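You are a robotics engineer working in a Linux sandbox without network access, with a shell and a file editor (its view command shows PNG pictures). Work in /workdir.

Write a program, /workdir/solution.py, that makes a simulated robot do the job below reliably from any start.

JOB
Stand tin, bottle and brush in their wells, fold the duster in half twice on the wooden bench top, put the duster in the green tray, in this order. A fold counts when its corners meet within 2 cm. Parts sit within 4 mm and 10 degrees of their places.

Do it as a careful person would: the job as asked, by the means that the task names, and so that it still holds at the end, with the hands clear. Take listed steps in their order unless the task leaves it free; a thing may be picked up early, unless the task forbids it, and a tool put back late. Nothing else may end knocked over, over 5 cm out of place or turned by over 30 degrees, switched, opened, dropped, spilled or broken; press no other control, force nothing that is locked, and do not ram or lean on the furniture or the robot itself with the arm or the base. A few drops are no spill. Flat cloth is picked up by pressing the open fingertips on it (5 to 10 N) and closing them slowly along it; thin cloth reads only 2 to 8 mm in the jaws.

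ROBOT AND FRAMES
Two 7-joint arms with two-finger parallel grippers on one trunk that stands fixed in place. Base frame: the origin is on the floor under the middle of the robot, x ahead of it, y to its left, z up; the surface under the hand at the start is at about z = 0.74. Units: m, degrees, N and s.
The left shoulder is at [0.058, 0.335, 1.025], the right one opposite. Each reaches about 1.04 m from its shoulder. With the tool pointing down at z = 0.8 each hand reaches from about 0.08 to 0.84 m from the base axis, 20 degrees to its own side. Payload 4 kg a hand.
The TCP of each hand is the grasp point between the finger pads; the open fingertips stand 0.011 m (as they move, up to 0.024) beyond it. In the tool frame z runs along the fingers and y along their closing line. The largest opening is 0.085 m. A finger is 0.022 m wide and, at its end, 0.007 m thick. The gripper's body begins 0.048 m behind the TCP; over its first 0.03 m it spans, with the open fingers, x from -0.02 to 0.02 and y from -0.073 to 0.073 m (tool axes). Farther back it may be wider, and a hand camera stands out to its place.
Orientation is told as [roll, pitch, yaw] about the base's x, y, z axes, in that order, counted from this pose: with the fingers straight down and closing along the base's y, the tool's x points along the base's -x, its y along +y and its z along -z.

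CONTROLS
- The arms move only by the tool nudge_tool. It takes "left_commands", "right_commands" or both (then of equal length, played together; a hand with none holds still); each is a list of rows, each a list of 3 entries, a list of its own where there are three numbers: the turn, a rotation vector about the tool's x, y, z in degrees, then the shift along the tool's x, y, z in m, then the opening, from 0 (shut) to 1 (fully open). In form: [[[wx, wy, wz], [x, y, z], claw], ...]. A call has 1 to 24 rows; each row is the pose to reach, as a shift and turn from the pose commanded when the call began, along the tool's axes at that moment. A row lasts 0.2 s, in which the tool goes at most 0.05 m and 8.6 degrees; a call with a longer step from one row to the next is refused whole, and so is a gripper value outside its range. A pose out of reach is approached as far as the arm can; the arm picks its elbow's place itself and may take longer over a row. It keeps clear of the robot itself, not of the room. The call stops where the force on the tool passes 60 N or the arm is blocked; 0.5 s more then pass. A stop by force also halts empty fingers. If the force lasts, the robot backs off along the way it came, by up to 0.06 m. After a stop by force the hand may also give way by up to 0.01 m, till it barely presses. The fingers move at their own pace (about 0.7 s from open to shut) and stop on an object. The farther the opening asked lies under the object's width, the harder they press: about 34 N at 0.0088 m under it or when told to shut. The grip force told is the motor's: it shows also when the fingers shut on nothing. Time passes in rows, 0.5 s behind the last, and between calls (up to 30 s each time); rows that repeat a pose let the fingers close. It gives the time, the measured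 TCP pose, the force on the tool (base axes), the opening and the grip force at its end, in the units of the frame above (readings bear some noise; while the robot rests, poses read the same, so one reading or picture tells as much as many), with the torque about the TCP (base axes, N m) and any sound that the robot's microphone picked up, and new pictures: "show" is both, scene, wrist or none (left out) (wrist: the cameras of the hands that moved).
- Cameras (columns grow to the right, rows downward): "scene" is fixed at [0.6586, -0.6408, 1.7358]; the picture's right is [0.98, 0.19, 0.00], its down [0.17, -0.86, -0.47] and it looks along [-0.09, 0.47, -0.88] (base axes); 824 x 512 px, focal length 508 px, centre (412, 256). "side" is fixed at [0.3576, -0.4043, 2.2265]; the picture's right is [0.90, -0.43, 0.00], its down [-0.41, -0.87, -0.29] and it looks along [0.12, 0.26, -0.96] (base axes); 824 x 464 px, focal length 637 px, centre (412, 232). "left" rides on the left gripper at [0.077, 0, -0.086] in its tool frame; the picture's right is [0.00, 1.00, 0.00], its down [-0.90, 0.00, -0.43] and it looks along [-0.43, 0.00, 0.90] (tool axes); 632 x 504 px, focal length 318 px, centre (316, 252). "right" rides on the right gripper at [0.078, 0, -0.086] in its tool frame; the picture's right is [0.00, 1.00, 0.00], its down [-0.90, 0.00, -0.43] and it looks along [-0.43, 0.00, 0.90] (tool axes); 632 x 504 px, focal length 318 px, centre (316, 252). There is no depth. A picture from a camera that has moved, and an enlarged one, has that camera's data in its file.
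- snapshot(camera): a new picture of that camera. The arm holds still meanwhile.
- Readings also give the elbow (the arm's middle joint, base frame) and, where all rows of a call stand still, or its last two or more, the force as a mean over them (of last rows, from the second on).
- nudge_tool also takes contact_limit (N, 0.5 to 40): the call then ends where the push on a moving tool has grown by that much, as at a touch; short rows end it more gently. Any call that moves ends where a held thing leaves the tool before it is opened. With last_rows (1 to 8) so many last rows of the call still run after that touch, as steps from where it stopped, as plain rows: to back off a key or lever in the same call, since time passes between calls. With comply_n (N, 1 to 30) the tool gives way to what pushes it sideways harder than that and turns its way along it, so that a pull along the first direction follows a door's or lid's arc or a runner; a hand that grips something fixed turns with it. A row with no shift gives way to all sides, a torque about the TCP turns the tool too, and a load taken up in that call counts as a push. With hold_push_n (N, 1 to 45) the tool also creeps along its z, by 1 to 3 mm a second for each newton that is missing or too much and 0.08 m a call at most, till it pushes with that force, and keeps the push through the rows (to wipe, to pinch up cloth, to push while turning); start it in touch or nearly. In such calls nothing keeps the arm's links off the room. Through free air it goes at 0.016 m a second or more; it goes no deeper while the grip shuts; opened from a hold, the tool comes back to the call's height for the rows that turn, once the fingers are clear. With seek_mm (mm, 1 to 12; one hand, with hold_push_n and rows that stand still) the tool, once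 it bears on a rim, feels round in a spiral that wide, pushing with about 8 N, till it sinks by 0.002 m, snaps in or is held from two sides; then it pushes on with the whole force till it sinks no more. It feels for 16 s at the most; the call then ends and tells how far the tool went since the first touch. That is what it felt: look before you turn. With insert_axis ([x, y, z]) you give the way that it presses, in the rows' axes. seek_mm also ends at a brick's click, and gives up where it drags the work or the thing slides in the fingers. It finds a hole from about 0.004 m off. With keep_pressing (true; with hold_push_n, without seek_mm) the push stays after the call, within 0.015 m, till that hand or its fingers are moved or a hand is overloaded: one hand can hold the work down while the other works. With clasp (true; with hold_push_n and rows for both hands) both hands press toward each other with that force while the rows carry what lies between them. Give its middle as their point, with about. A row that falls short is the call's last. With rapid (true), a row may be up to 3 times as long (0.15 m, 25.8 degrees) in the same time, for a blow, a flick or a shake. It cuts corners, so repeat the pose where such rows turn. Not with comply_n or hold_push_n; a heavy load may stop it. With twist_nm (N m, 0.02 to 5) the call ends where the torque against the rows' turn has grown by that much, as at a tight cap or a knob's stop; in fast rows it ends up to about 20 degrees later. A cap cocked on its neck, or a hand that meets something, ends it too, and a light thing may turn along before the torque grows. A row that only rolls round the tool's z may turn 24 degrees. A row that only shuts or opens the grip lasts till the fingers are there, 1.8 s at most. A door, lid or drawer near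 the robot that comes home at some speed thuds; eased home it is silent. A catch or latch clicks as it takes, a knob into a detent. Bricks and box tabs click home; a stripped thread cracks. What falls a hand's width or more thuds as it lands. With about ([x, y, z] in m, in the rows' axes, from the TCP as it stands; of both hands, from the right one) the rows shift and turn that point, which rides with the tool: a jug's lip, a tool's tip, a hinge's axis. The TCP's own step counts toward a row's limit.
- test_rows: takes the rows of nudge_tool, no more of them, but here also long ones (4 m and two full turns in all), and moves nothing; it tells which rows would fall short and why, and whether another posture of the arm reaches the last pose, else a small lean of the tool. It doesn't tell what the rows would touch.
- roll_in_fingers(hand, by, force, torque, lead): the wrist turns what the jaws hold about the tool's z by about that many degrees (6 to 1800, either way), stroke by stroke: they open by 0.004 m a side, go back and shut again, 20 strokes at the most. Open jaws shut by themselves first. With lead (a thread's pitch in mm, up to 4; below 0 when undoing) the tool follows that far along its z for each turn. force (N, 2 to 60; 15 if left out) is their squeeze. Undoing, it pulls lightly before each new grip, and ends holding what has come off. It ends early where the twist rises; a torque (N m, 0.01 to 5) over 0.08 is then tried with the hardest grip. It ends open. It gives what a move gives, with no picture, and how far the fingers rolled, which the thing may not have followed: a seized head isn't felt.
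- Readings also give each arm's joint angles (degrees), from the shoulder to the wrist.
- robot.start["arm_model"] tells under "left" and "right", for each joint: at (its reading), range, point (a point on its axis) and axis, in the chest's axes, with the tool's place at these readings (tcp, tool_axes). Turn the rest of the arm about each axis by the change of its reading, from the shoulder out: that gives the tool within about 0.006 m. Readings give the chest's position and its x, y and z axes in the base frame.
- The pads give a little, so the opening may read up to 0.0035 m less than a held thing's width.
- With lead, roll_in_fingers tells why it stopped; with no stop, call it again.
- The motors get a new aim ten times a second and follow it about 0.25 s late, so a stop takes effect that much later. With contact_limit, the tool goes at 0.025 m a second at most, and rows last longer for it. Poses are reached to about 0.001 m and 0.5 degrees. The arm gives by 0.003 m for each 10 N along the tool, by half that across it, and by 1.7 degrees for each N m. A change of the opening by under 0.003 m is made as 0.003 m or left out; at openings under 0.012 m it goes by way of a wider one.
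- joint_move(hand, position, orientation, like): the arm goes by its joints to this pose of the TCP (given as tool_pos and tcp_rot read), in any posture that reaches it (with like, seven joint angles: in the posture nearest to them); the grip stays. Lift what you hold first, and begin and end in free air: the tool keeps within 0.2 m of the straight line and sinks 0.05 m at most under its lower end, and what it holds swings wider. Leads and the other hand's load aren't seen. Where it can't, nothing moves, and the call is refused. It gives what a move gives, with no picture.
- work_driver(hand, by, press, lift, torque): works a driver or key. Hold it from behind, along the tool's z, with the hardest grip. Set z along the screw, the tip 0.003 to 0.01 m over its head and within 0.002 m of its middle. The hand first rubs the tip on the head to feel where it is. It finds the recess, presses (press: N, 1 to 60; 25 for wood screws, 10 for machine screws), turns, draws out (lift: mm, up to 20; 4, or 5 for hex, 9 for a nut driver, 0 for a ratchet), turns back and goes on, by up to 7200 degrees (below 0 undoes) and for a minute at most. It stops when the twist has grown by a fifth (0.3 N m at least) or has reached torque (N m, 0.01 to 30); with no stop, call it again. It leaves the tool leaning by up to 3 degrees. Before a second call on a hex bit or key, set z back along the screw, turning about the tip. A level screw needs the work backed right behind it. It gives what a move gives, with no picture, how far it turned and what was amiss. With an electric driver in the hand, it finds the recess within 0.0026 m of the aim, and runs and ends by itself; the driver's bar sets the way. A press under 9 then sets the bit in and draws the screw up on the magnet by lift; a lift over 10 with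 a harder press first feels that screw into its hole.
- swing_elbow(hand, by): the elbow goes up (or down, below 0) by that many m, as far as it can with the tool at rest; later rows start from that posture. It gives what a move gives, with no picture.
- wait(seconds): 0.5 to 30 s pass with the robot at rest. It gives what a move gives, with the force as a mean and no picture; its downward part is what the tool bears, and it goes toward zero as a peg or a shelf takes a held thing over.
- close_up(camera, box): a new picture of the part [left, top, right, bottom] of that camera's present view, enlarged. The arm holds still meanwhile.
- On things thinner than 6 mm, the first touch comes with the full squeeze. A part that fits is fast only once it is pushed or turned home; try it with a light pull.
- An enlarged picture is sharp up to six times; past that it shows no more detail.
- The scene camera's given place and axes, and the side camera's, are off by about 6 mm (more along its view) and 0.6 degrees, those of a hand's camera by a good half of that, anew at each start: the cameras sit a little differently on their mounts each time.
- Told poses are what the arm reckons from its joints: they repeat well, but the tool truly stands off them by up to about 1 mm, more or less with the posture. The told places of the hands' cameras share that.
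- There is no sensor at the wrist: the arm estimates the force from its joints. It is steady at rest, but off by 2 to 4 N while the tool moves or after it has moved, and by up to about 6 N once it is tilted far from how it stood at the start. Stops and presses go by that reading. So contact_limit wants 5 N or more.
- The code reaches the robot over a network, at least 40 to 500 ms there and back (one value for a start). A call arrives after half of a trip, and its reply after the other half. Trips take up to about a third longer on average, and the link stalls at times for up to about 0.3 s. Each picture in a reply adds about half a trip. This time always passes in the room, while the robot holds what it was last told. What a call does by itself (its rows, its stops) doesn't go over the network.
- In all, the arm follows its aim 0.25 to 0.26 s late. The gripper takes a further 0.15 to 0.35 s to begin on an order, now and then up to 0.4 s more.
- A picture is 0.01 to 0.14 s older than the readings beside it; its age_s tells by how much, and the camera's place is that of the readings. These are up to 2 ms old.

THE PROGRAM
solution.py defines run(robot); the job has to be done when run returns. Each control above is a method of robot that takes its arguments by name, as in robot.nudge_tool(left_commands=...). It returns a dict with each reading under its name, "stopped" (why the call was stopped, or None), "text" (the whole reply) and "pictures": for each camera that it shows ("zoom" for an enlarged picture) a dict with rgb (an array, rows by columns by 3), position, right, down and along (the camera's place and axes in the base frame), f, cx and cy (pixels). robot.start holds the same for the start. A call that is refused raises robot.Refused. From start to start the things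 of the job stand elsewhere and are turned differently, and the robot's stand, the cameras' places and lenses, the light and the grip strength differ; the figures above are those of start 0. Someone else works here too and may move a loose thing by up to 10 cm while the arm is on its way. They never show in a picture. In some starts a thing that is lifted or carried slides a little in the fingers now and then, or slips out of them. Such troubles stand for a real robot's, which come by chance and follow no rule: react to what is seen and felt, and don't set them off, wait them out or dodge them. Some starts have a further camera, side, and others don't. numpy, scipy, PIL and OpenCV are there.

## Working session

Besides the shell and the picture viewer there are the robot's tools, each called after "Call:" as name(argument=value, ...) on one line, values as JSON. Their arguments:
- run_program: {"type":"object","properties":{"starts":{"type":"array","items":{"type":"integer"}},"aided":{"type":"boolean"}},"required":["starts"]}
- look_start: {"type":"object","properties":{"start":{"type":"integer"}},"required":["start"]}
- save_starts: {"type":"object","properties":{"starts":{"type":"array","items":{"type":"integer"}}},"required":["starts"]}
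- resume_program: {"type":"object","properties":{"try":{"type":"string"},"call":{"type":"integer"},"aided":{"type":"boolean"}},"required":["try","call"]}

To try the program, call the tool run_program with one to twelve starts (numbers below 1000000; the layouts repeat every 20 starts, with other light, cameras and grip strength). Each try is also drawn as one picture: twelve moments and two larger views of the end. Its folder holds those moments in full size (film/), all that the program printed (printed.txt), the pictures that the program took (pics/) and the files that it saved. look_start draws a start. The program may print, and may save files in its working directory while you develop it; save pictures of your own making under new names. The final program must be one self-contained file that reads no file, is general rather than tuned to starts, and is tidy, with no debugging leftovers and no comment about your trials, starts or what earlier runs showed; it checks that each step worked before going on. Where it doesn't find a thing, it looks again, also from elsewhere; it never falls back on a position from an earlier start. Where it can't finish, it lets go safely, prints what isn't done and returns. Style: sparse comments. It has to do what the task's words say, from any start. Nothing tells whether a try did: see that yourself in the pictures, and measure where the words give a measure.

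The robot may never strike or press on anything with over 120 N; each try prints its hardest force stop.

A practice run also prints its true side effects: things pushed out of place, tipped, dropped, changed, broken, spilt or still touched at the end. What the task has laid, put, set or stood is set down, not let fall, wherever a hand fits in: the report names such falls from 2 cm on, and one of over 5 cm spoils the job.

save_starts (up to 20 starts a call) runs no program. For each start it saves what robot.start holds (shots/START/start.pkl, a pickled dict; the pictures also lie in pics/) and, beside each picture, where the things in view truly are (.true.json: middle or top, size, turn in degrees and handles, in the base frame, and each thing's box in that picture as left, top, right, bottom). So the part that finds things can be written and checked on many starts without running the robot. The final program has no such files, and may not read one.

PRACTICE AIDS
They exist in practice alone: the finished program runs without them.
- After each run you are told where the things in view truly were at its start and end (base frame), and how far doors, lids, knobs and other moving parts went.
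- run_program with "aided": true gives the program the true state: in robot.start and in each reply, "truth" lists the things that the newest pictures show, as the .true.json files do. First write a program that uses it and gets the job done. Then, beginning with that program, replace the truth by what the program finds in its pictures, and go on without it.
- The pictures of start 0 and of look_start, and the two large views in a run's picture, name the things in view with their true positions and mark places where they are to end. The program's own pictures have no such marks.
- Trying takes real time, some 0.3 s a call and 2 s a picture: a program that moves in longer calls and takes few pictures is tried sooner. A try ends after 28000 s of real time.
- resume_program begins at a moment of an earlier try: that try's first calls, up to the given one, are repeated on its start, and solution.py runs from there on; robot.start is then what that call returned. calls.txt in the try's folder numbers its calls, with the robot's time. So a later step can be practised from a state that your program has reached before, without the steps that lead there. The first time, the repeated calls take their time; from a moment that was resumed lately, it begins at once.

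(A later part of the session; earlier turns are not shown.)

Call:
run_program(starts=[205,206,228,210,215,218,229,213,202,200,216,227], aided=true)

```text
start 205: the program ran to its end; ended at 142 s after 70 calls; force stops 0; side effects: none; picture: runs/039_start205/film.png
truly, at the start (base frame, m): green tray middle [0.556, -0.174, 0.752], turned -87.0 degrees; polish tin middle [0.538, 0.387, 0.759], turned 87.0 degrees; oil bottle middle [0.659, 0.427, 0.789], turned 164.0 degrees; track brush middle [0.648, 0.346, 0.783], turned -78.0 degrees; duster middle [0.447, 0.208, 0.742], its own corners [[0.263, 0.335, 0.741], [0.317, 0.027, 0.741], [0.631, 0.085, 0.742], [0.577, 0.377, 0.741]], 98% lying open; wooden bench top top [0.461, 0.075, 0.74], turned 90.0 degrees; green tray top [0.554, -0.134, 0.744], turned -87.0 degrees; guide block middle [0.515, 0.555, 0.751], turned -90.0 degrees; guide block middle [0.445, 0.555, 0.751], turned -90.0 degrees; sash stile middle [0.515, 0.63, 0.8], turned -180.0 degrees; sash roller middle [0.42, 0.64, 0.758], turned -90.0 degrees; rivet carton middle [0.46, -0.41, 0.748], turned 0.0 degrees; roller carton middle [0.325, -0.41, 0.75], turned 0.0 degrees; sash stile middle [0.515, 0.715, 0.8], turned -180.0 degrees
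truly, at the end (base frame, m): green tray middle [0.555, -0.174, 0.752], turned -87.0 degrees; polish tin middle [0.497, -0.278, 0.762], turned 82.0 degrees; oil bottle middle [0.569, -0.276, 0.793], turned 164.0 degrees; track brush middle [0.579, -0.183, 0.787], turned -130.0 degrees; duster middle [0.446, 0.208, 0.742], its own corners [[0.263, 0.335, 0.741], [0.317, 0.027, 0.741], [0.631, 0.085, 0.742], [0.576, 0.378, 0.741]], 98% lying open; wooden bench top top [0.461, 0.075, 0.74], turned 90.0 degrees; green tray top [0.553, -0.134, 0.744], turned -87.0 degrees; guide block middle [0.445, 0.555, 0.751], turned -90.0 degrees; sash roller middle [0.42, 0.64, 0.758], turned -90.0 degrees; sash stile middle [0.515, 0.63, 0.8], turned -180.0 degrees; rivet carton middle [0.46, -0.41, 0.748], turned 0.0 degrees; dust seal middle [0.34, 0.725, 0.752], turned -90.0 degrees; guide block middle [0.515, 0.555, 0.751], turned -90.0 degrees; sash roller middle [0.42, 0.725, 0.758], turned -90.0 degrees; sash stile middle [0.515, 0.715, 0.8], turned -180.0 degrees; roller carton middle [0.325, -0.41, 0.75], turned 0.0 degrees
truly, parts that move: brown card box inner wall turns from 90 (shut) to 0 (open) degrees: -0 at the start, -0 to -0 on the way, -0 at the end; brown card box wall top turns from 90 (shut) to 0 (open) degrees: -0 at the start, -0 to -0 on the way, -0 at the end; brown card box left front ear turns from 90 (shut) to 0 (open) degrees: -0 at the start, -0 to -0 on the way, -0 at the end; brown card box front wall turns from 90 (shut) to 0 (open) degrees: -0 at the start, -0 to -0 on the way, -0 at the end; brown card box right front ear turns from 90 (shut) to 0 (open) degrees: -0 at the start, -0 to -0 on the way, -0 at the end; brown card box right side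 turns from 90 (shut) to 0 (open) degrees: 0 at the start, 0 to 0 on the way, 0 at the end

start 206: the program ran to its end; ended at 270 s after 109 calls; force stops 0; side effects: none; picture: runs/039_start206/film.png
truly, at the start (base frame, m): green tray middle [0.604, -0.266, 0.752], turned 81.0 degrees; polish tin middle [0.722, 0.236, 0.758], turned 105.0 degrees; oil bottle middle [0.44, 0.272, 0.789], turned -83.0 degrees; track brush middle [0.608, 0.289, 0.783], turned 14.0 degrees; duster middle [0.54, 0.06, 0.742], its own corners [[0.365, 0.199, 0.741], [0.398, -0.111, 0.741], [0.715, -0.076, 0.742], [0.679, 0.22, 0.741]], 98% lying open; wooden bench top top [0.562, -0.025, 0.74], turned 90.0 degrees; green tray top [0.598, -0.306, 0.744], turned 81.0 degrees; guide block middle [0.545, 0.455, 0.751], turned -90.0 degrees
truly, at the end (base frame, m): green tray middle [0.605, -0.261, 0.752], turned 80.0 degrees; polish tin middle [0.684, -0.173, 0.762], turned 105.0 degrees; oil bottle middle [0.615, -0.158, 0.793], turned -104.0 degrees; track brush middle [0.555, -0.147, 0.787], turned 14.0 degrees; duster middle [0.572, 0.174, 0.746], its own corners [[0.493, 0.259, 0.743], [0.491, 0.25, 0.741], [0.582, 0.286, 0.741], [0.598, 0.288, 0.741]], 31% lying open; wooden bench top top [0.562, -0.025, 0.74], turned 90.0 degrees; green tray top [0.598, -0.3, 0.744], turned 80.0 degrees; roller carton middle [0.425, -0.51, 0.75], turned 0.0 degrees; brown card box right front ear middle [0.402, -0.681, 0.741], turned to -0.0 degrees (shut 90.0, open 0.0); brown card box inner wall middle [0.515, -0.621, 0.741], turned to -0.0 degrees (shut 90.0, open 0.0); brown card box wall top middle [0.515, -0.65, 0.741], turned to -0.0 degrees (shut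 90.0, open 0.0); rivet carton middle [0.56, -0.51, 0.748], turned 0.0 degrees; brown card box front wall middle [0.515, -0.68, 0.741], turned to -0.0 degrees (shut 90.0, open 0.0); brown card box right side middle [0.402, -0.798, 0.741], turned to 0.0 degrees (shut 90.0, open 0.0); brown card box middle [0.515, -0.798, 0.741], turned -180.0 degrees; brown card box left front ear middle [0.628, -0.681, 0.741], turned to -0.0 degrees (shut 90.0, open 0.0)
truly, parts that move: brown card box right front ear turns from 90 (shut) to 0 (open) degrees: -0 at the start, -0 to -0 on the way, -0 at the end; brown card box inner wall turns from 90 (shut) to 0 (open) degrees: -0 at the start, -0 to -0 on the way, -0 at the end; brown card box wall top turns from 90 (shut) to 0 (open) degrees: -0 at the start, -0 to -0 on the way, -0 at the end; brown card box front wall turns from 90 (shut) to 0 (open) degrees: -0 at the start, -0 to -0 on the way, -0 at the end; brown card box right side turns from 90 (shut) to 0 (open) degrees: 0 at the start, 0 to 0 on the way, 0 at the end; brown card box left front ear turns from 90 (shut) to 0 (open) degrees: -0 at the start, -0 to -0 on the way, -0 at the end

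start 228: the program ran to its end; ended at 232 s after 108 calls; force stops 0; side effects: none; picture: runs/039_start228/film.png
truly, at the start (base frame, m): green tray middle [0.442, -0.254, 0.752], turned 33.0 degrees; polish tin middle [0.623, 0.298, 0.758], turned -136.0 degrees; oil bottle middle [0.293, 0.291, 0.789], turned 13.0 degrees; track brush middle [0.432, 0.289, 0.783], turned -174.0 degrees; duster middle [0.44, 0.11, 0.742], its own corners [[0.265, 0.249, 0.741], [0.298, -0.061, 0.741], [0.615, -0.026, 0.742], [0.579, 0.27, 0.741]], 98% lying open; wooden bench top top [0.461, 0.025, 0.74], turned 90.0 degrees; green tray top [0.408, -0.276, 0.744], turned 33.0 degrees; guide block middle [0.445, 0.505, 0.751], turned -90.0 degrees; guide block middle [0.515, 0.505, 0.751], turned -90.0 degrees; sash stile middle [0.515, 0.58, 0.8], turned -180.0 degrees; sash roller middle [0.42, 0.59, 0.758], turned -90.0 degrees
truly, at the end (base frame, m): green tray middle [0.445, -0.264, 0.752], turned 33.0 degrees; polish tin middle [0.565, -0.26, 0.762], turned -136.0 degrees; oil bottle middle [0.525, -0.2, 0.793], turned 20.0 degrees; track brush middle [0.492, -0.149, 0.787], turned -128.0 degrees; duster middle [0.417, -0.289, 0.749], its own corners [[0.397, -0.387, 0.745], [0.408, -0.392, 0.749], [0.407, -0.399, 0.747], [0.411, -0.394, 0.745]], 27% lying open; wooden bench top top [0.461, 0.025, 0.74], turned 90.0 degrees; green tray top [0.412, -0.286, 0.744], turned 33.0 degrees; sash roller middle [0.42, 0.59, 0.758], turned -90.0 degrees; sash stile middle [0.515, 0.58, 0.8], turned -180.0 degrees; guide block middle [0.445, 0.505, 0.751], turned -90.0 degrees; dust seal middle [0.34, 0.675, 0.752], turned -90.0 degrees; sash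 roller middle [0.42, 0.675, 0.758], turned -90.0 degrees; sash stile middle [0.515, 0.665, 0.8], turned -180.0 degrees; guide block middle [0.515, 0.505, 0.751], turned -90.0 degrees; roller carton middle [0.325, -0.46, 0.75], turned 0.0 degrees; rivet carton middle [0.46, -0.46, 0.748], turned 0.0 degrees
truly, parts that move: brown card box inner wall turns from 90 (shut) to 0 (open) degrees: -0 at the start, -0 to -0 on the way, -0 at the end

start 210: the program ran to its end; ended at 249 s after 125 calls; force stops 0; side effects: none; picture: runs/039_start210/film.png
truly, at the start (base frame, m): green tray middle [0.505, -0.244, 0.752], turned -115.0 degrees; polish tin middle [0.597, 0.314, 0.758], turned -12.0 degrees; oil bottle middle [0.414, 0.282, 0.789], turned 178.0 degrees; track brush middle [0.536, 0.379, 0.783], turned -32.0 degrees; duster middle [0.49, 0.11, 0.742], its own corners [[0.315, 0.249, 0.741], [0.348, -0.061, 0.741], [0.665, -0.026, 0.742], [0.63, 0.269, 0.741]], 98% lying open; wooden bench top top [0.511, 0.025, 0.74], turned 90.0 degrees; green tray top [0.522, -0.208, 0.744], turned -115.0 degrees; guide block middle [0.495, 0.505, 0.751], turned -90.0 degrees; guide block middle [0.565, 0.505, 0.751], turned -90.0 degrees; rivet carton middle [0.51, -0.46, 0.748], turned 0.0 degrees; sash stile middle [0.565, 0.58, 0.8], turned -180.0 degrees; roller carton middle [0.375, -0.46, 0.75], turned 0.0 degrees; sash roller middle [0.47, 0.59, 0.758], turned -90.0 degrees
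truly, at the end (base frame, m): green tray middle [0.503, -0.243, 0.752], turned -116.0 degrees; polish tin middle [0.402, -0.307, 0.762], turned 1.0 degrees; oil bottle middle [0.467, -0.338, 0.793], turned 145.0 degrees; track brush middle [0.521, -0.365, 0.787], turned -39.0 degrees; duster middle [0.526, -0.204, 0.748], its own corners [[0.551, -0.301, 0.745], [0.567, -0.302, 0.747], [0.574, -0.303, 0.745], [0.579, -0.29, 0.745]], 27% lying open; wooden bench top top [0.511, 0.025, 0.74], turned 90.0 degrees; green tray top [0.521, -0.207, 0.744], turned -116.0 degrees; sash roller middle [0.47, 0.59, 0.758], turned -90.0 degrees; guide block middle [0.495, 0.505, 0.751], turned -90.0 degrees; sash stile middle [0.565, 0.58, 0.8], turned -180.0 degrees; sash stile middle [0.565, 0.665, 0.8], turned -180.0 degrees; guide block middle [0.565, 0.505, 0.751], turned -90.0 degrees; roller rail middle [0.355, 0.875, 0.762], turned -90.0 degrees; rivet carton middle [0.51, -0.46, 0.748], turned 0.0 degrees; roller carton middle [0.375, -0.46, 0.75], turned 0.0 degrees
truly, parts that move: brown card box inner wall turns from 90 (shut) to 0 (open) degrees: -0 at the start, -0 to -0 on the way, -0 at the end; brown card box wall top turns from 90 (shut) to 0 (open) degrees: -0 at the start, -0 to -0 on the way, -0 at the end; brown card box right front ear turns from 90 (shut) to 0 (open) degrees: -0 at the start, -0 to -0 on the way, -0 at the end; brown card box front wall turns from 90 (shut) to 0 (open) degrees: -0 at the start, -0 to -0 on the way, -0 at the end; brown card box right side turns from 90 (shut) to 0 (open) degrees: 0 at the start, 0 to 0 on the way, 0 at the end; brown card box left front ear turns from 90 (shut) to 0 (open) degrees: -0 at the start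, -0 to -0 on the way, -0 at the end

start 215: the program ran to its end; ended at 262 s after 115 calls; force stops 0; side effects: none; picture: runs/039_start215/film.png
truly, at the start (base frame, m): green tray middle [0.416, -0.207, 0.752], turned 16.0 degrees; polish tin middle [0.652, 0.248, 0.758], turned -96.0 degrees; oil bottle middle [0.379, 0.352, 0.789], turned 154.0 degrees; track brush middle [0.467, 0.287, 0.783], turned -165.0 degrees; duster middle [0.416, 0.105, 0.742], its own corners [[0.233, 0.234, 0.741], [0.285, -0.075, 0.741], [0.599, -0.02, 0.742], [0.545, 0.273, 0.741]], 98% lying open; wooden bench top top [0.461, 0.025, 0.74], turned 90.0 degrees; green tray top [0.377, -0.218, 0.744], turned 16.0 degrees; guide block middle [0.515, 0.505, 0.751], turned -90.0 degrees; sash stile middle [0.515, 0.58, 0.8], turned -180.0 degrees; guide block middle [0.445, 0.505, 0.751], turned -90.0 degrees; sash roller middle [0.42, 0.59, 0.758], turned -90.0 degrees; sash stile middle [0.515, 0.665, 0.8], turned -180.0 degrees
truly, at the end (base frame, m): green tray middle [0.416, -0.207, 0.752], turned 16.0 degrees; polish tin middle [0.532, -0.239, 0.762], turned -138.0 degrees; oil bottle middle [0.512, -0.169, 0.793], turned 158.0 degrees; track brush middle [0.495, -0.112, 0.787], turned -135.0 degrees; duster middle [0.37, -0.214, 0.748], its own corners [[0.274, -0.165, 0.75], [0.275, -0.166, 0.745], [0.275, -0.161, 0.746], [0.281, -0.16, 0.749]], 26% lying open; wooden bench top top [0.461, 0.025, 0.74], turned 90.0 degrees; green tray top [0.378, -0.218, 0.744], turned 16.0 degrees; sash roller middle [0.42, 0.59, 0.758], turned -90.0 degrees; sash stile middle [0.515, 0.58, 0.8], turned -180.0 degrees; guide block middle [0.445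, 0.505, 0.751], turned -90.0 degrees; dust seal middle [0.34, 0.675, 0.752], turned -90.0 degrees; guide block middle [0.515, 0.505, 0.751], turned -90.0 degrees; roller rail middle [0.305, 0.875, 0.762], turned -90.0 degrees; roller carton middle [0.325, -0.46, 0.75], turned 0.0 degrees; rivet carton middle [0.46, -0.46, 0.748], turned 0.0 degrees
truly, parts that move: brown card box right front ear turns from 90 (shut) to 0 (open) degrees: -0 at the start, -0 to -0 on the way, -0 at the end; brown card box inner wall turns from 90 (shut) to 0 (open) degrees: -0 at the start, -0 to -0 on the way, -0 at the end; brown card box wall top turns from 90 (shut) to 0 (open) degrees: -0 at the start, -0 to -0 on the way, -0 at the end; brown card box front wall turns from 90 (shut) to 0 (open) degrees: -0 at the start, -0 to -0 on the way, -0 at the end; brown card box right side turns from 90 (shut) to 0 (open) degrees: 0 at the start, 0 to 0 on the way, 0 at the end; brown card box left front ear turns from 90 (shut) to 0 (open) degrees: -0 at the start, -0 to -0 on the way, -0 at the end

start 218: the program ran to its end; ended at 217 s after 103 calls; force stops 0; side effects: none; picture: runs/039_start218/film.png
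truly, at the start (base frame, m): green tray middle [0.589, -0.331, 0.752], turned 150.0 degrees; polish tin middle [0.755, 0.189, 0.758], turned -116.0 degrees; oil bottle middle [0.536, 0.246, 0.789], turned -117.0 degrees; track brush middle [0.731, 0.028, 0.783], turned -98.0 degrees; duster middle [0.54, 0.01, 0.742], its own corners [[0.365, 0.149, 0.741], [0.398, -0.161, 0.741], [0.715, -0.126, 0.742], [0.679, 0.17, 0.741]], 98% lying open; wooden bench top top [0.562, -0.075, 0.74], turned 90.0 degrees; green tray top [0.624, -0.351, 0.744], turned 150.0 degrees; guide block middle [0.545, 0.405, 0.751], turned -90.0 degrees; guide block middle [0.615, 0.405, 0.751], turned -90.0 degrees; sash stile middle [0.615, 0.48, 0.8], turned -180.0 degrees
truly, at the end (base frame, m): green tray middle [0.59, -0.331, 0.752], turned 150.0 degrees; polish tin middle [0.532, -0.226, 0.762], turned -81.0 degrees; oil bottle middle [0.496, -0.288, 0.793], turned -121.0 degrees; track brush middle [0.466, -0.341, 0.787], turned -68.0 degrees; duster middle [0.621, -0.357, 0.751], its own corners [[0.55, -0.33, 0.745], [0.52, -0.394, 0.748], [0.522, -0.404, 0.745], [0.578, -0.37, 0.746]], 27% lying open; wooden bench top top [0.562, -0.075, 0.74], turned 90.0 degrees; green tray top [0.624, -0.351, 0.744], turned 150.0 degrees; dust seal middle [0.44, 0.575, 0.752], turned -90.0 degrees; sash roller middle [0.52, 0.575, 0.758], turned -90.0 degrees; sash roller middle [0.52, 0.49, 0.758], turned -90.0 degrees; roller rail middle [0.405, 0.775, 0.762], turned -90.0 degrees; sash stile middle [0.615, 0.565, 0.8], turned -180.0 degrees; sash stile middle [0.615, 0.48, 0.8], turned -180.0 degrees; guide block middle [0.545, 0.405, 0.751], turned -90.0 degrees; rivet carton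 middle [0.56, -0.56, 0.748], turned 0.0 degrees; guide block middle [0.615, 0.405, 0.751], turned -90.0 degrees
truly, parts that move: brown card box inner wall turns from 90 (shut) to 0 (open) degrees: -0 at the start, -0 to -0 on the way, -0 at the end; brown card box right front ear turns from 90 (shut) to 0 (open) degrees: -0 at the start, -0 to -0 on the way, -0 at the end; brown card box wall top turns from 90 (shut) to 0 (open) degrees: -0 at the start, -0 to -0 on the way, -0 at the end; brown card box front wall turns from 90 (shut) to 0 (open) degrees: -0 at the start, -0 to -0 on the way, -0 at the end; brown card box right side turns from 90 (shut) to 0 (open) degrees: 0 at the start, 0 to 0 on the way, 0 at the end; brown card box left front ear turns from 90 (shut) to 0 (open) degrees: -0 at the start, -0 to -0 on the way, -0 at the end

start 229: the program ran to its end; ended at 248 s after 111 calls; force stops 0; side effects: none; picture: runs/039_start229/film.png
truly, at the start (base frame, m): green tray middle [0.503, -0.374, 0.752], turned 17.0 degrees; polish tin middle [0.578, 0.279, 0.758], turned -29.0 degrees; oil bottle middle [0.584, 0.155, 0.789], turned -88.0 degrees; track brush middle [0.673, 0.169, 0.783], turned -168.0 degrees; duster middle [0.49, -0.04, 0.742], its own corners [[0.315, 0.099, 0.741], [0.348, -0.211, 0.741], [0.665, -0.176, 0.742], [0.629, 0.12, 0.741]], 98% lying open; wooden bench top top [0.512, -0.125, 0.74], turned 90.0 degrees; green tray top [0.465, -0.386, 0.744], turned 17.0 degrees; guide block middle [0.565, 0.355, 0.751], turned -90.0 degrees; guide block middle [0.495, 0.355, 0.751], turned -90.0 degrees; sash stile middle [0.565, 0.43, 0.8], turned -180.0 degrees; sash roller middle [0.47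, 0.44, 0.758], turned -90.0 degrees
truly, at the end (base frame, m): green tray middle [0.503, -0.374, 0.752], turned 17.0 degrees; polish tin middle [0.619, -0.403, 0.762], turned -27.0 degrees; oil bottle middle [0.598, -0.334, 0.793], turned -82.0 degrees; track brush middle [0.58, -0.277, 0.787], turned 88.0 degrees; duster middle [0.462, -0.386, 0.748], its own corners [[0.361, -0.338, 0.745], [0.378, -0.331, 0.745], [0.379, -0.325, 0.746], [0.374, -0.328, 0.749]], 28% lying open; wooden bench top top [0.512, -0.125, 0.74], turned 90.0 degrees; green tray top [0.465, -0.386, 0.744], turned 17.0 degrees; dust seal middle [0.39, 0.525, 0.752], turned -90.0 degrees; sash roller middle [0.47, 0.525, 0.758], turned -90.0 degrees; roller rail middle [0.355, 0.725, 0.762], turned -90.0 degrees; sash roller middle [0.47, 0.44, 0.758], turned -90.0 degrees; sash stile middle [0.565, 0.515, 0.8], turned -180.0 degrees; sash stile middle [0.565, 0.43, 0.8], turned -180.0 degrees; guide block middle [0.495, 0.355, 0.751], turned -90.0 degrees; guide block middle [0.565, 0.355, 0.751], turned -90.0 degrees; roller carton middle [0.375, -0.61, 0.75], turned 0.0 degrees
truly, parts that move: brown card box inner wall turns from 90 (shut) to 0 (open) degrees: -0 at the start, -0 to -0 on the way, -0 at the end; brown card box wall top turns from 90 (shut) to 0 (open) degrees: -0 at the start, -0 to -0 on the way, -0 at the end; brown card box front wall turns from 90 (shut) to 0 (open) degrees: -0 at the start, -0 to -0 on the way, -0 at the end; brown card box left front ear turns from 90 (shut) to 0 (open) degrees: -0 at the start, -0 to -0 on the way, -0 at the end; brown card box right side turns from 90 (shut) to 0 (open) degrees: 0 at the start, 0 to 0 on the way, 0 at the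 end

start 213: the program ran to its end; ended at 231 s after 112 calls; force stops 0; side effects: none; picture: runs/039_start213/film.png
truly, at the start (base frame, m): green tray middle [0.567, -0.299, 0.752], turned 78.0 degrees; polish tin middle [0.674, 0.293, 0.758], turned 12.0 degrees; oil bottle middle [0.547, 0.247, 0.79], turned -115.0 degrees; track brush middle [0.611, 0.325, 0.783], turned -131.0 degrees; duster middle [0.528, 0.086, 0.742], its own corners [[0.355, 0.224, 0.741], [0.388, -0.082, 0.741], [0.701, -0.05, 0.742], [0.669, 0.242, 0.741]], 96% lying open; wooden bench top top [0.561, -0.025, 0.74], turned 90.0 degrees; green tray top [0.559, -0.339, 0.744], turned 78.0 degrees; guide block middle [0.545, 0.455, 0.751], turned -90.0 degrees; guide block middle [0.615, 0.455, 0.751], turned -90.0 degrees; sash stile middle [0.615, 0.53, 0.8], turned -180.0 degrees; rivet carton middle [0.56, -0.51, 0.748], turned 0.0 degrees; roller carton middle [0.425, -0.51, 0.75], turned 0.0 degrees; sash roller middle [0.52, 0.54, 0.758], turned -90.0 degrees
truly, at the end (base frame, m): green tray middle [0.566, -0.3, 0.752], turned 79.0 degrees; polish tin middle [0.647, -0.213, 0.762], turned -91.0 degrees; oil bottle middle [0.576, -0.198, 0.793], turned -131.0 degrees; track brush middle [0.518, -0.187, 0.787], turned -130.0 degrees; duster middle [0.559, -0.338, 0.748], its own corners [[0.61, -0.427, 0.745], [0.624, -0.42, 0.748], [0.624, -0.425, 0.746], [0.624, -0.42, 0.745]], 27% lying open; wooden bench top top [0.561, -0.025, 0.74], turned 90.0 degrees; green tray top [0.559, -0.339, 0.744], turned 79.0 degrees; dust seal middle [0.44, 0.625, 0.752], turned -90.0 degrees; sash roller middle [0.52, 0.54, 0.758], turned -90.0 degrees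; sash roller middle [0.52, 0.625, 0.758], turned -90.0 degrees; guide block middle [0.545, 0.455, 0.751], turned -90.0 degrees; sash stile middle [0.615, 0.53, 0.8], turned -180.0 degrees; sash stile middle [0.615, 0.615, 0.8], turned -180.0 degrees; roller rail middle [0.405, 0.825, 0.762], turned -90.0 degrees; rivet carton middle [0.56, -0.51, 0.748], turned 0.0 degrees; roller carton middle [0.425, -0.51, 0.75], turned 0.0 degrees
truly, parts that move: brown card box right front ear turns from 90 (shut) to 0 (open) degrees: -0 at the start, -0 to -0 on the way, -0 at the end; brown card box inner wall turns from 90 (shut) to 0 (open) degrees: -0 at the start, -0 to -0 on the way, -0 at the end; brown card box wall top turns from 90 (shut) to 0 (open) degrees: -0 at the start, -0 to -0 on the way, -0 at the end; brown card box front wall turns from 90 (shut) to 0 (open) degrees: -0 at the start, -0 to -0 on the way, -0 at the end; brown card box right side turns from 90 (shut) to 0 (open) degrees: 0 at the start, 0 to 0 on the way, 0 at the end; brown card box left front ear turns from 90 (shut) to 0 (open) degrees: -0 at the start, -0 to -0 on the way, -0 at the end

start 202: the program ran to its end; ended at 185 s after 100 calls; force stops 0; side effects: none; picture: runs/039_start202/film.png
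truly, at the start (base frame, m): green tray middle [0.455, -0.293, 0.752], turned 175.0 degrees; polish tin middle [0.625, 0.127, 0.758], turned 172.0 degrees; oil bottle middle [0.592, 0.285, 0.789], turned 160.0 degrees; track brush middle [0.447, 0.225, 0.783], turned -116.0 degrees; duster middle [0.44, 0.01, 0.742], its own corners [[0.265, 0.149, 0.741], [0.298, -0.161, 0.741], [0.615, -0.126, 0.742], [0.58, 0.169, 0.741]], 98% lying open; wooden bench top top [0.461, -0.075, 0.74], turned 90.0 degrees; green tray top [0.495, -0.297, 0.744], turned 175.0 degrees; guide block middle [0.515, 0.405, 0.751], turned -90.0 degrees; guide block middle [0.445, 0.405, 0.751], turned -90.0 degrees; sash stile middle [0.515, 0.48, 0.8], turned -180.0 degrees; sash roller middle [0.42, 0.49, 0.758], turned -90.0 degrees; sash stile middle [0.515, 0.565, 0.8], turned -180.0 degrees
truly, at the end (base frame, m): green tray middle [0.458, -0.292, 0.752], turned 175.0 degrees; polish tin middle [0.362, -0.222, 0.762], turned -137.0 degrees; oil bottle middle [0.356, -0.293, 0.793], turned -172.0 degrees; track brush middle [0.351, -0.353, 0.787], turned -116.0 degrees; duster middle [0.496, -0.291, 0.747], its own corners [[0.428, -0.207, 0.75], [0.427, -0.213, 0.745], [0.429, -0.207, 0.746], [0.434, -0.207, 0.749]], 26% lying open; wooden bench top top [0.461, -0.075, 0.74], turned 90.0 degrees; green tray top [0.498, -0.296, 0.744], turned 175.0 degrees; dust seal middle [0.34, 0.575, 0.752], turned -90.0 degrees; sash roller middle [0.42, 0.49, 0.758], turned -90.0 degrees; sash stile middle [0.515, 0.565, 0.8], turned -180.0 degrees; sash stile middle [0.515, 0.48, 0.8], turned -180.0 degrees; guide block middle [0.445, 0.405, 0.751], turned -90.0 degrees; roller rail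 middle [0.305, 0.775, 0.762], turned -90.0 degrees; guide block middle [0.515, 0.405, 0.751], turned -90.0 degrees; rivet carton middle [0.46, -0.56, 0.748], turned 0.0 degrees; roller carton middle [0.325, -0.56, 0.75], turned 0.0 degrees
truly, parts that move: brown card box inner wall turns from 90 (shut) to 0 (open) degrees: -0 at the start, -0 to -0 on the way, -0 at the end; brown card box wall top turns from 90 (shut) to 0 (open) degrees: -0 at the start, -0 to -0 on the way, -0 at the end; brown card box right front ear turns from 90 (shut) to 0 (open) degrees: -0 at the start, -0 to -0 on the way, -0 at the end; brown card box front wall turns from 90 (shut) to 0 (open) degrees: -0 at the start, -0 to -0 on the way, -0 at the end; brown card box right side turns from 90 (shut) to 0 (open) degrees: 0 at the start, 0 to 0 on the way, 0 at the end

start 200: the program ran to its end; ended at 204 s after 103 calls; force stops 0; side effects: none; picture: runs/039_start200/film.png
truly, at the start (base frame, m): green tray middle [0.648, -0.282, 0.752], turned 2.0 degrees; polish tin middle [0.59, 0.267, 0.758], turned 67.0 degrees; oil bottle middle [0.762, 0.12, 0.789], turned -82.0 degrees; track brush middle [0.734, 0.186, 0.783], turned 8.0 degrees; duster middle [0.59, 0.01, 0.742], its own corners [[0.415, 0.15, 0.741], [0.448, -0.161, 0.741], [0.765, -0.126, 0.742], [0.729, 0.17, 0.741]], 98% lying open; wooden bench top top [0.612, -0.075, 0.74], turned 90.0 degrees; green tray top [0.608, -0.283, 0.744], turned 2.0 degrees; roller carton middle [0.475, -0.56, 0.75], turned 0.0 degrees; rivet carton middle [0.61, -0.56, 0.748], turned 0.0 degrees; guide block middle [0.595, 0.405, 0.751], turned -90.0 degrees; guide block middle [0.665, 0.405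, 0.751], turned -90.0 degrees; sash stile middle [0.665, 0.48, 0.8], turned -180.0 degrees; sash roller middle [0.57, 0.49, 0.758], turned -90.0 degrees; brown card box inner wall middle [0.565, -0.67, 0.741], turned to -0.0 degrees (shut 90.0, open 0.0)
truly, at the end (base frame, m): green tray middle [0.651, -0.282, 0.752], turned 2.0 degrees; polish tin middle [0.756, -0.341, 0.762], turned 67.0 degrees; oil bottle middle [0.753, -0.268, 0.793], turned -80.0 degrees; track brush middle [0.75, -0.209, 0.787], turned -79.0 degrees; duster middle [0.606, -0.281, 0.747], its own corners [[0.526, -0.208, 0.75], [0.533, -0.207, 0.745], [0.535, -0.202, 0.746], [0.536, -0.202, 0.749]], 27% lying open; wooden bench top top [0.612, -0.075, 0.74], turned 90.0 degrees; green tray top [0.611, -0.284, 0.744], turned 2.0 degrees; dust seal middle [0.49, 0.575, 0.752], turned -90.0 degrees; sash roller middle [0.57, 0.575, 0.758], turned -90.0 degrees; sash roller middle [0.57, 0.49, 0.758], turned -90.0 degrees; guide block middle [0.595, 0.405, 0.751], turned -90.0 degrees; sash stile middle [0.665, 0.48, 0.8], turned -180.0 degrees; rivet carton middle [0.61, -0.56, 0.748], turned 0.0 degrees; guide block middle [0.665, 0.405, 0.751], turned -90.0 degrees; roller carton middle [0.475, -0.56, 0.75], turned 0.0 degrees
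truly, parts that move: brown card box inner wall turns from 90 (shut) to 0 (open) degrees: -0 at the start, -0 to -0 on the way, -0 at the end; brown card box left front ear turns from 90 (shut) to 0 (open) degrees: -0 at the start, -0 to -0 on the way, -0 at the end; brown card box wall top turns from 90 (shut) to 0 (open) degrees: -0 at the start, -0 to -0 on the way, -0 at the end; brown card box right front ear turns from 90 (shut) to 0 (open) degrees: -0 at the start, -0 to -0 on the way, -0 at the end; brown card box front wall turns from 90 (shut) to 0 (open) degrees: -0 at the start, -0 to -0 on the way, -0 at the end; brown card box right side turns from 90 (shut) to 0 (open) degrees: 0 at the start, 0 to 0 on the way, 0 at the end

start 216: the program ran to its end; ended at 227 s after 97 calls; force stops 0; side effects: none; picture: runs/039_start216/film.png
truly, at the start (base frame, m): green tray middle [0.56, -0.395, 0.752], turned -7.0 degrees; polish tin middle [0.482, 0.17, 0.758], turned 33.0 degrees; oil bottle middle [0.736, -0.04, 0.789], turned -109.0 degrees; track brush middle [0.69, 0.156, 0.783], turned -106.0 degrees; duster middle [0.515, -0.06, 0.742], its own corners [[0.331, 0.067, 0.741], [0.386, -0.241, 0.741], [0.699, -0.183, 0.742], [0.643, 0.11, 0.741]], 98% lying open; wooden bench top top [0.562, -0.125, 0.74], turned 90.0 degrees; green tray top [0.521, -0.39, 0.744], turned -7.0 degrees; guide block middle [0.545, 0.355, 0.751], turned -90.0 degrees; guide block middle [0.615, 0.355, 0.751], turned -90.0 degrees; sash stile middle [0.615, 0.43, 0.8], turned -180.0 degrees; rivet carton middle [0.56, -0.61, 0.748], turned 0.0 degrees; sash roller middle [0.52, 0.44, 0.758], turned -90.0 degrees; roller carton middle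 [0.425, -0.61, 0.75], turned 0.0 degrees
truly, at the end (base frame, m): green tray middle [0.561, -0.395, 0.752], turned -7.0 degrees; polish tin middle [0.655, -0.468, 0.762], turned 31.0 degrees; oil bottle middle [0.664, -0.397, 0.793], turned -89.0 degrees; track brush middle [0.671, -0.337, 0.787], turned 166.0 degrees; duster middle [0.52, -0.382, 0.747], its own corners [[0.452, -0.298, 0.75], [0.455, -0.3, 0.745], [0.457, -0.295, 0.746], [0.461, -0.296, 0.749]], 27% lying open; wooden bench top top [0.562, -0.125, 0.74], turned 90.0 degrees; green tray top [0.521, -0.39, 0.744], turned -7.0 degrees; dust seal middle [0.44, 0.525, 0.752], turned -90.0 degrees; sash roller middle [0.52, 0.525, 0.758], turned -90.0 degrees; sash roller middle [0.52, 0.44, 0.758], turned -90.0 degrees; sash stile middle [0.615, 0.515, 0.8], turned -180.0 degrees; sash stile middle [0.615, 0.43, 0.8], turned -180.0 degrees; guide block middle [0.545, 0.355, 0.751], turned -90.0 degrees; roller carton middle [0.425, -0.61, 0.75], turned 0.0 degrees; rivet carton middle [0.56, -0.61, 0.748], turned 0.0 degrees; guide block middle [0.615, 0.355, 0.751], turned -90.0 degrees
truly, parts that move: brown card box inner wall turns from 90 (shut) to 0 (open) degrees: -0 at the start, -0 to -0 on the way, -0 at the end; brown card box wall top turns from 90 (shut) to 0 (open) degrees: -0 at the start, -0 to -0 on the way, -0 at the end; brown card box front wall turns from 90 (shut) to 0 (open) degrees: -0 at the start, -0 to -0 on the way, -0 at the end

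start 227: the program ran to its end; ended at 222 s after 96 calls; force stops 0; side effects: none; picture: runs/039_start227/film.png
truly, at the start (base frame, m): green tray middle [0.504, -0.207, 0.752], turned 28.0 degrees; polish tin middle [0.669, 0.391, 0.758], turned -16.0 degrees; oil bottle middle [0.511, 0.345, 0.789], turned 26.0 degrees; track brush middle [0.587, 0.393, 0.783], turned -108.0 degrees; duster middle [0.49, 0.16, 0.742], its own corners [[0.315, 0.299, 0.741], [0.348, -0.011, 0.741], [0.665, 0.024, 0.742], [0.629, 0.32, 0.741]], 98% lying open; wooden bench top top [0.511, 0.075, 0.74], turned 90.0 degrees; green tray top [0.469, -0.226, 0.744], turned 28.0 degrees; guide block middle [0.495, 0.555, 0.751], turned -90.0 degrees; guide block middle [0.565, 0.555, 0.751], turned -90.0 degrees; sash stile middle [0.565, 0.63, 0.8], turned -180.0 degrees; sash roller middle [0.47, 0.64, 0.758], turned -90.0 degrees; sash stile middle [0.565, 0.715, 0.8], turned -180.0 degrees; sash roller middle [0.47, 0.725, 0.758], turned -90.0 degrees; dust seal middle [0.39, 0.725, 0.752], turned -90.0 degrees; rivet carton middle [0.51, -0.41, 0.748], turned 0.0 degrees; roller carton middle [0.375, -0.41, 0.75], turned 0.0 degrees
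truly, at the end (base frame, m): green tray middle [0.504, -0.206, 0.752], turned 28.0 degrees; polish tin middle [0.623, -0.211, 0.762], turned -15.0 degrees; oil bottle middle [0.589, -0.148, 0.793], turned 29.0 degrees; track brush middle [0.561, -0.096, 0.787], turned -145.0 degrees; duster middle [0.464, -0.223, 0.747], its own corners [[0.36, -0.191, 0.75], [0.364, -0.191, 0.745], [0.363, -0.186, 0.746], [0.366, -0.185, 0.749]], 26% lying open; wooden bench top top [0.511, 0.075, 0.74], turned 90.0 degrees; green tray top [0.469, -0.225, 0.744], turned 28.0 degrees; sash roller middle [0.47, 0.64, 0.758], turned -90.0 degrees; guide block middle [0.495, 0.555, 0.751], turned -90.0 degrees; sash stile middle [0.565, 0.63, 0.8], turned -180.0 degrees; sash roller middle [0.47, 0.725, 0.758], turned -90.0 degrees; guide block middle [0.565, 0.555, 0.751], turned -90.0 degrees; sash stile middle [0.565, 0.715, 0.8], turned -180.0 degrees; roller carton middle [0.375, -0.41, 0.75], turned 0.0 degrees; rivet carton middle [0.51, -0.41, 0.748], turned 0.0 degrees
truly, parts that move: brown card box right front ear turns from 90 (shut) to 0 (open) degrees: -0 at the start, -0 to -0 on the way, -0 at the end; brown card box wall top turns from 90 (shut) to 0 (open) degrees: -0 at the start, -0 to -0 on the way, -0 at the end; brown card box inner wall turns from 90 (shut) to 0 (open) degrees: -0 at the start, -0 to -0 on the way, -0 at the end; brown card box front wall turns from 90 (shut) to 0 (open) degrees: -0 at the start, -0 to -0 on the way, -0 at the end; brown card box right side turns from 90 (shut) to 0 (open) degrees: 0 at the start, 0 to 0 on the way, 0 at the end; brown card box left front ear turns from 90 (shut) to 0 (open) degrees: -0 at the start, -0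 to -0 on the way, -0 at the end
```

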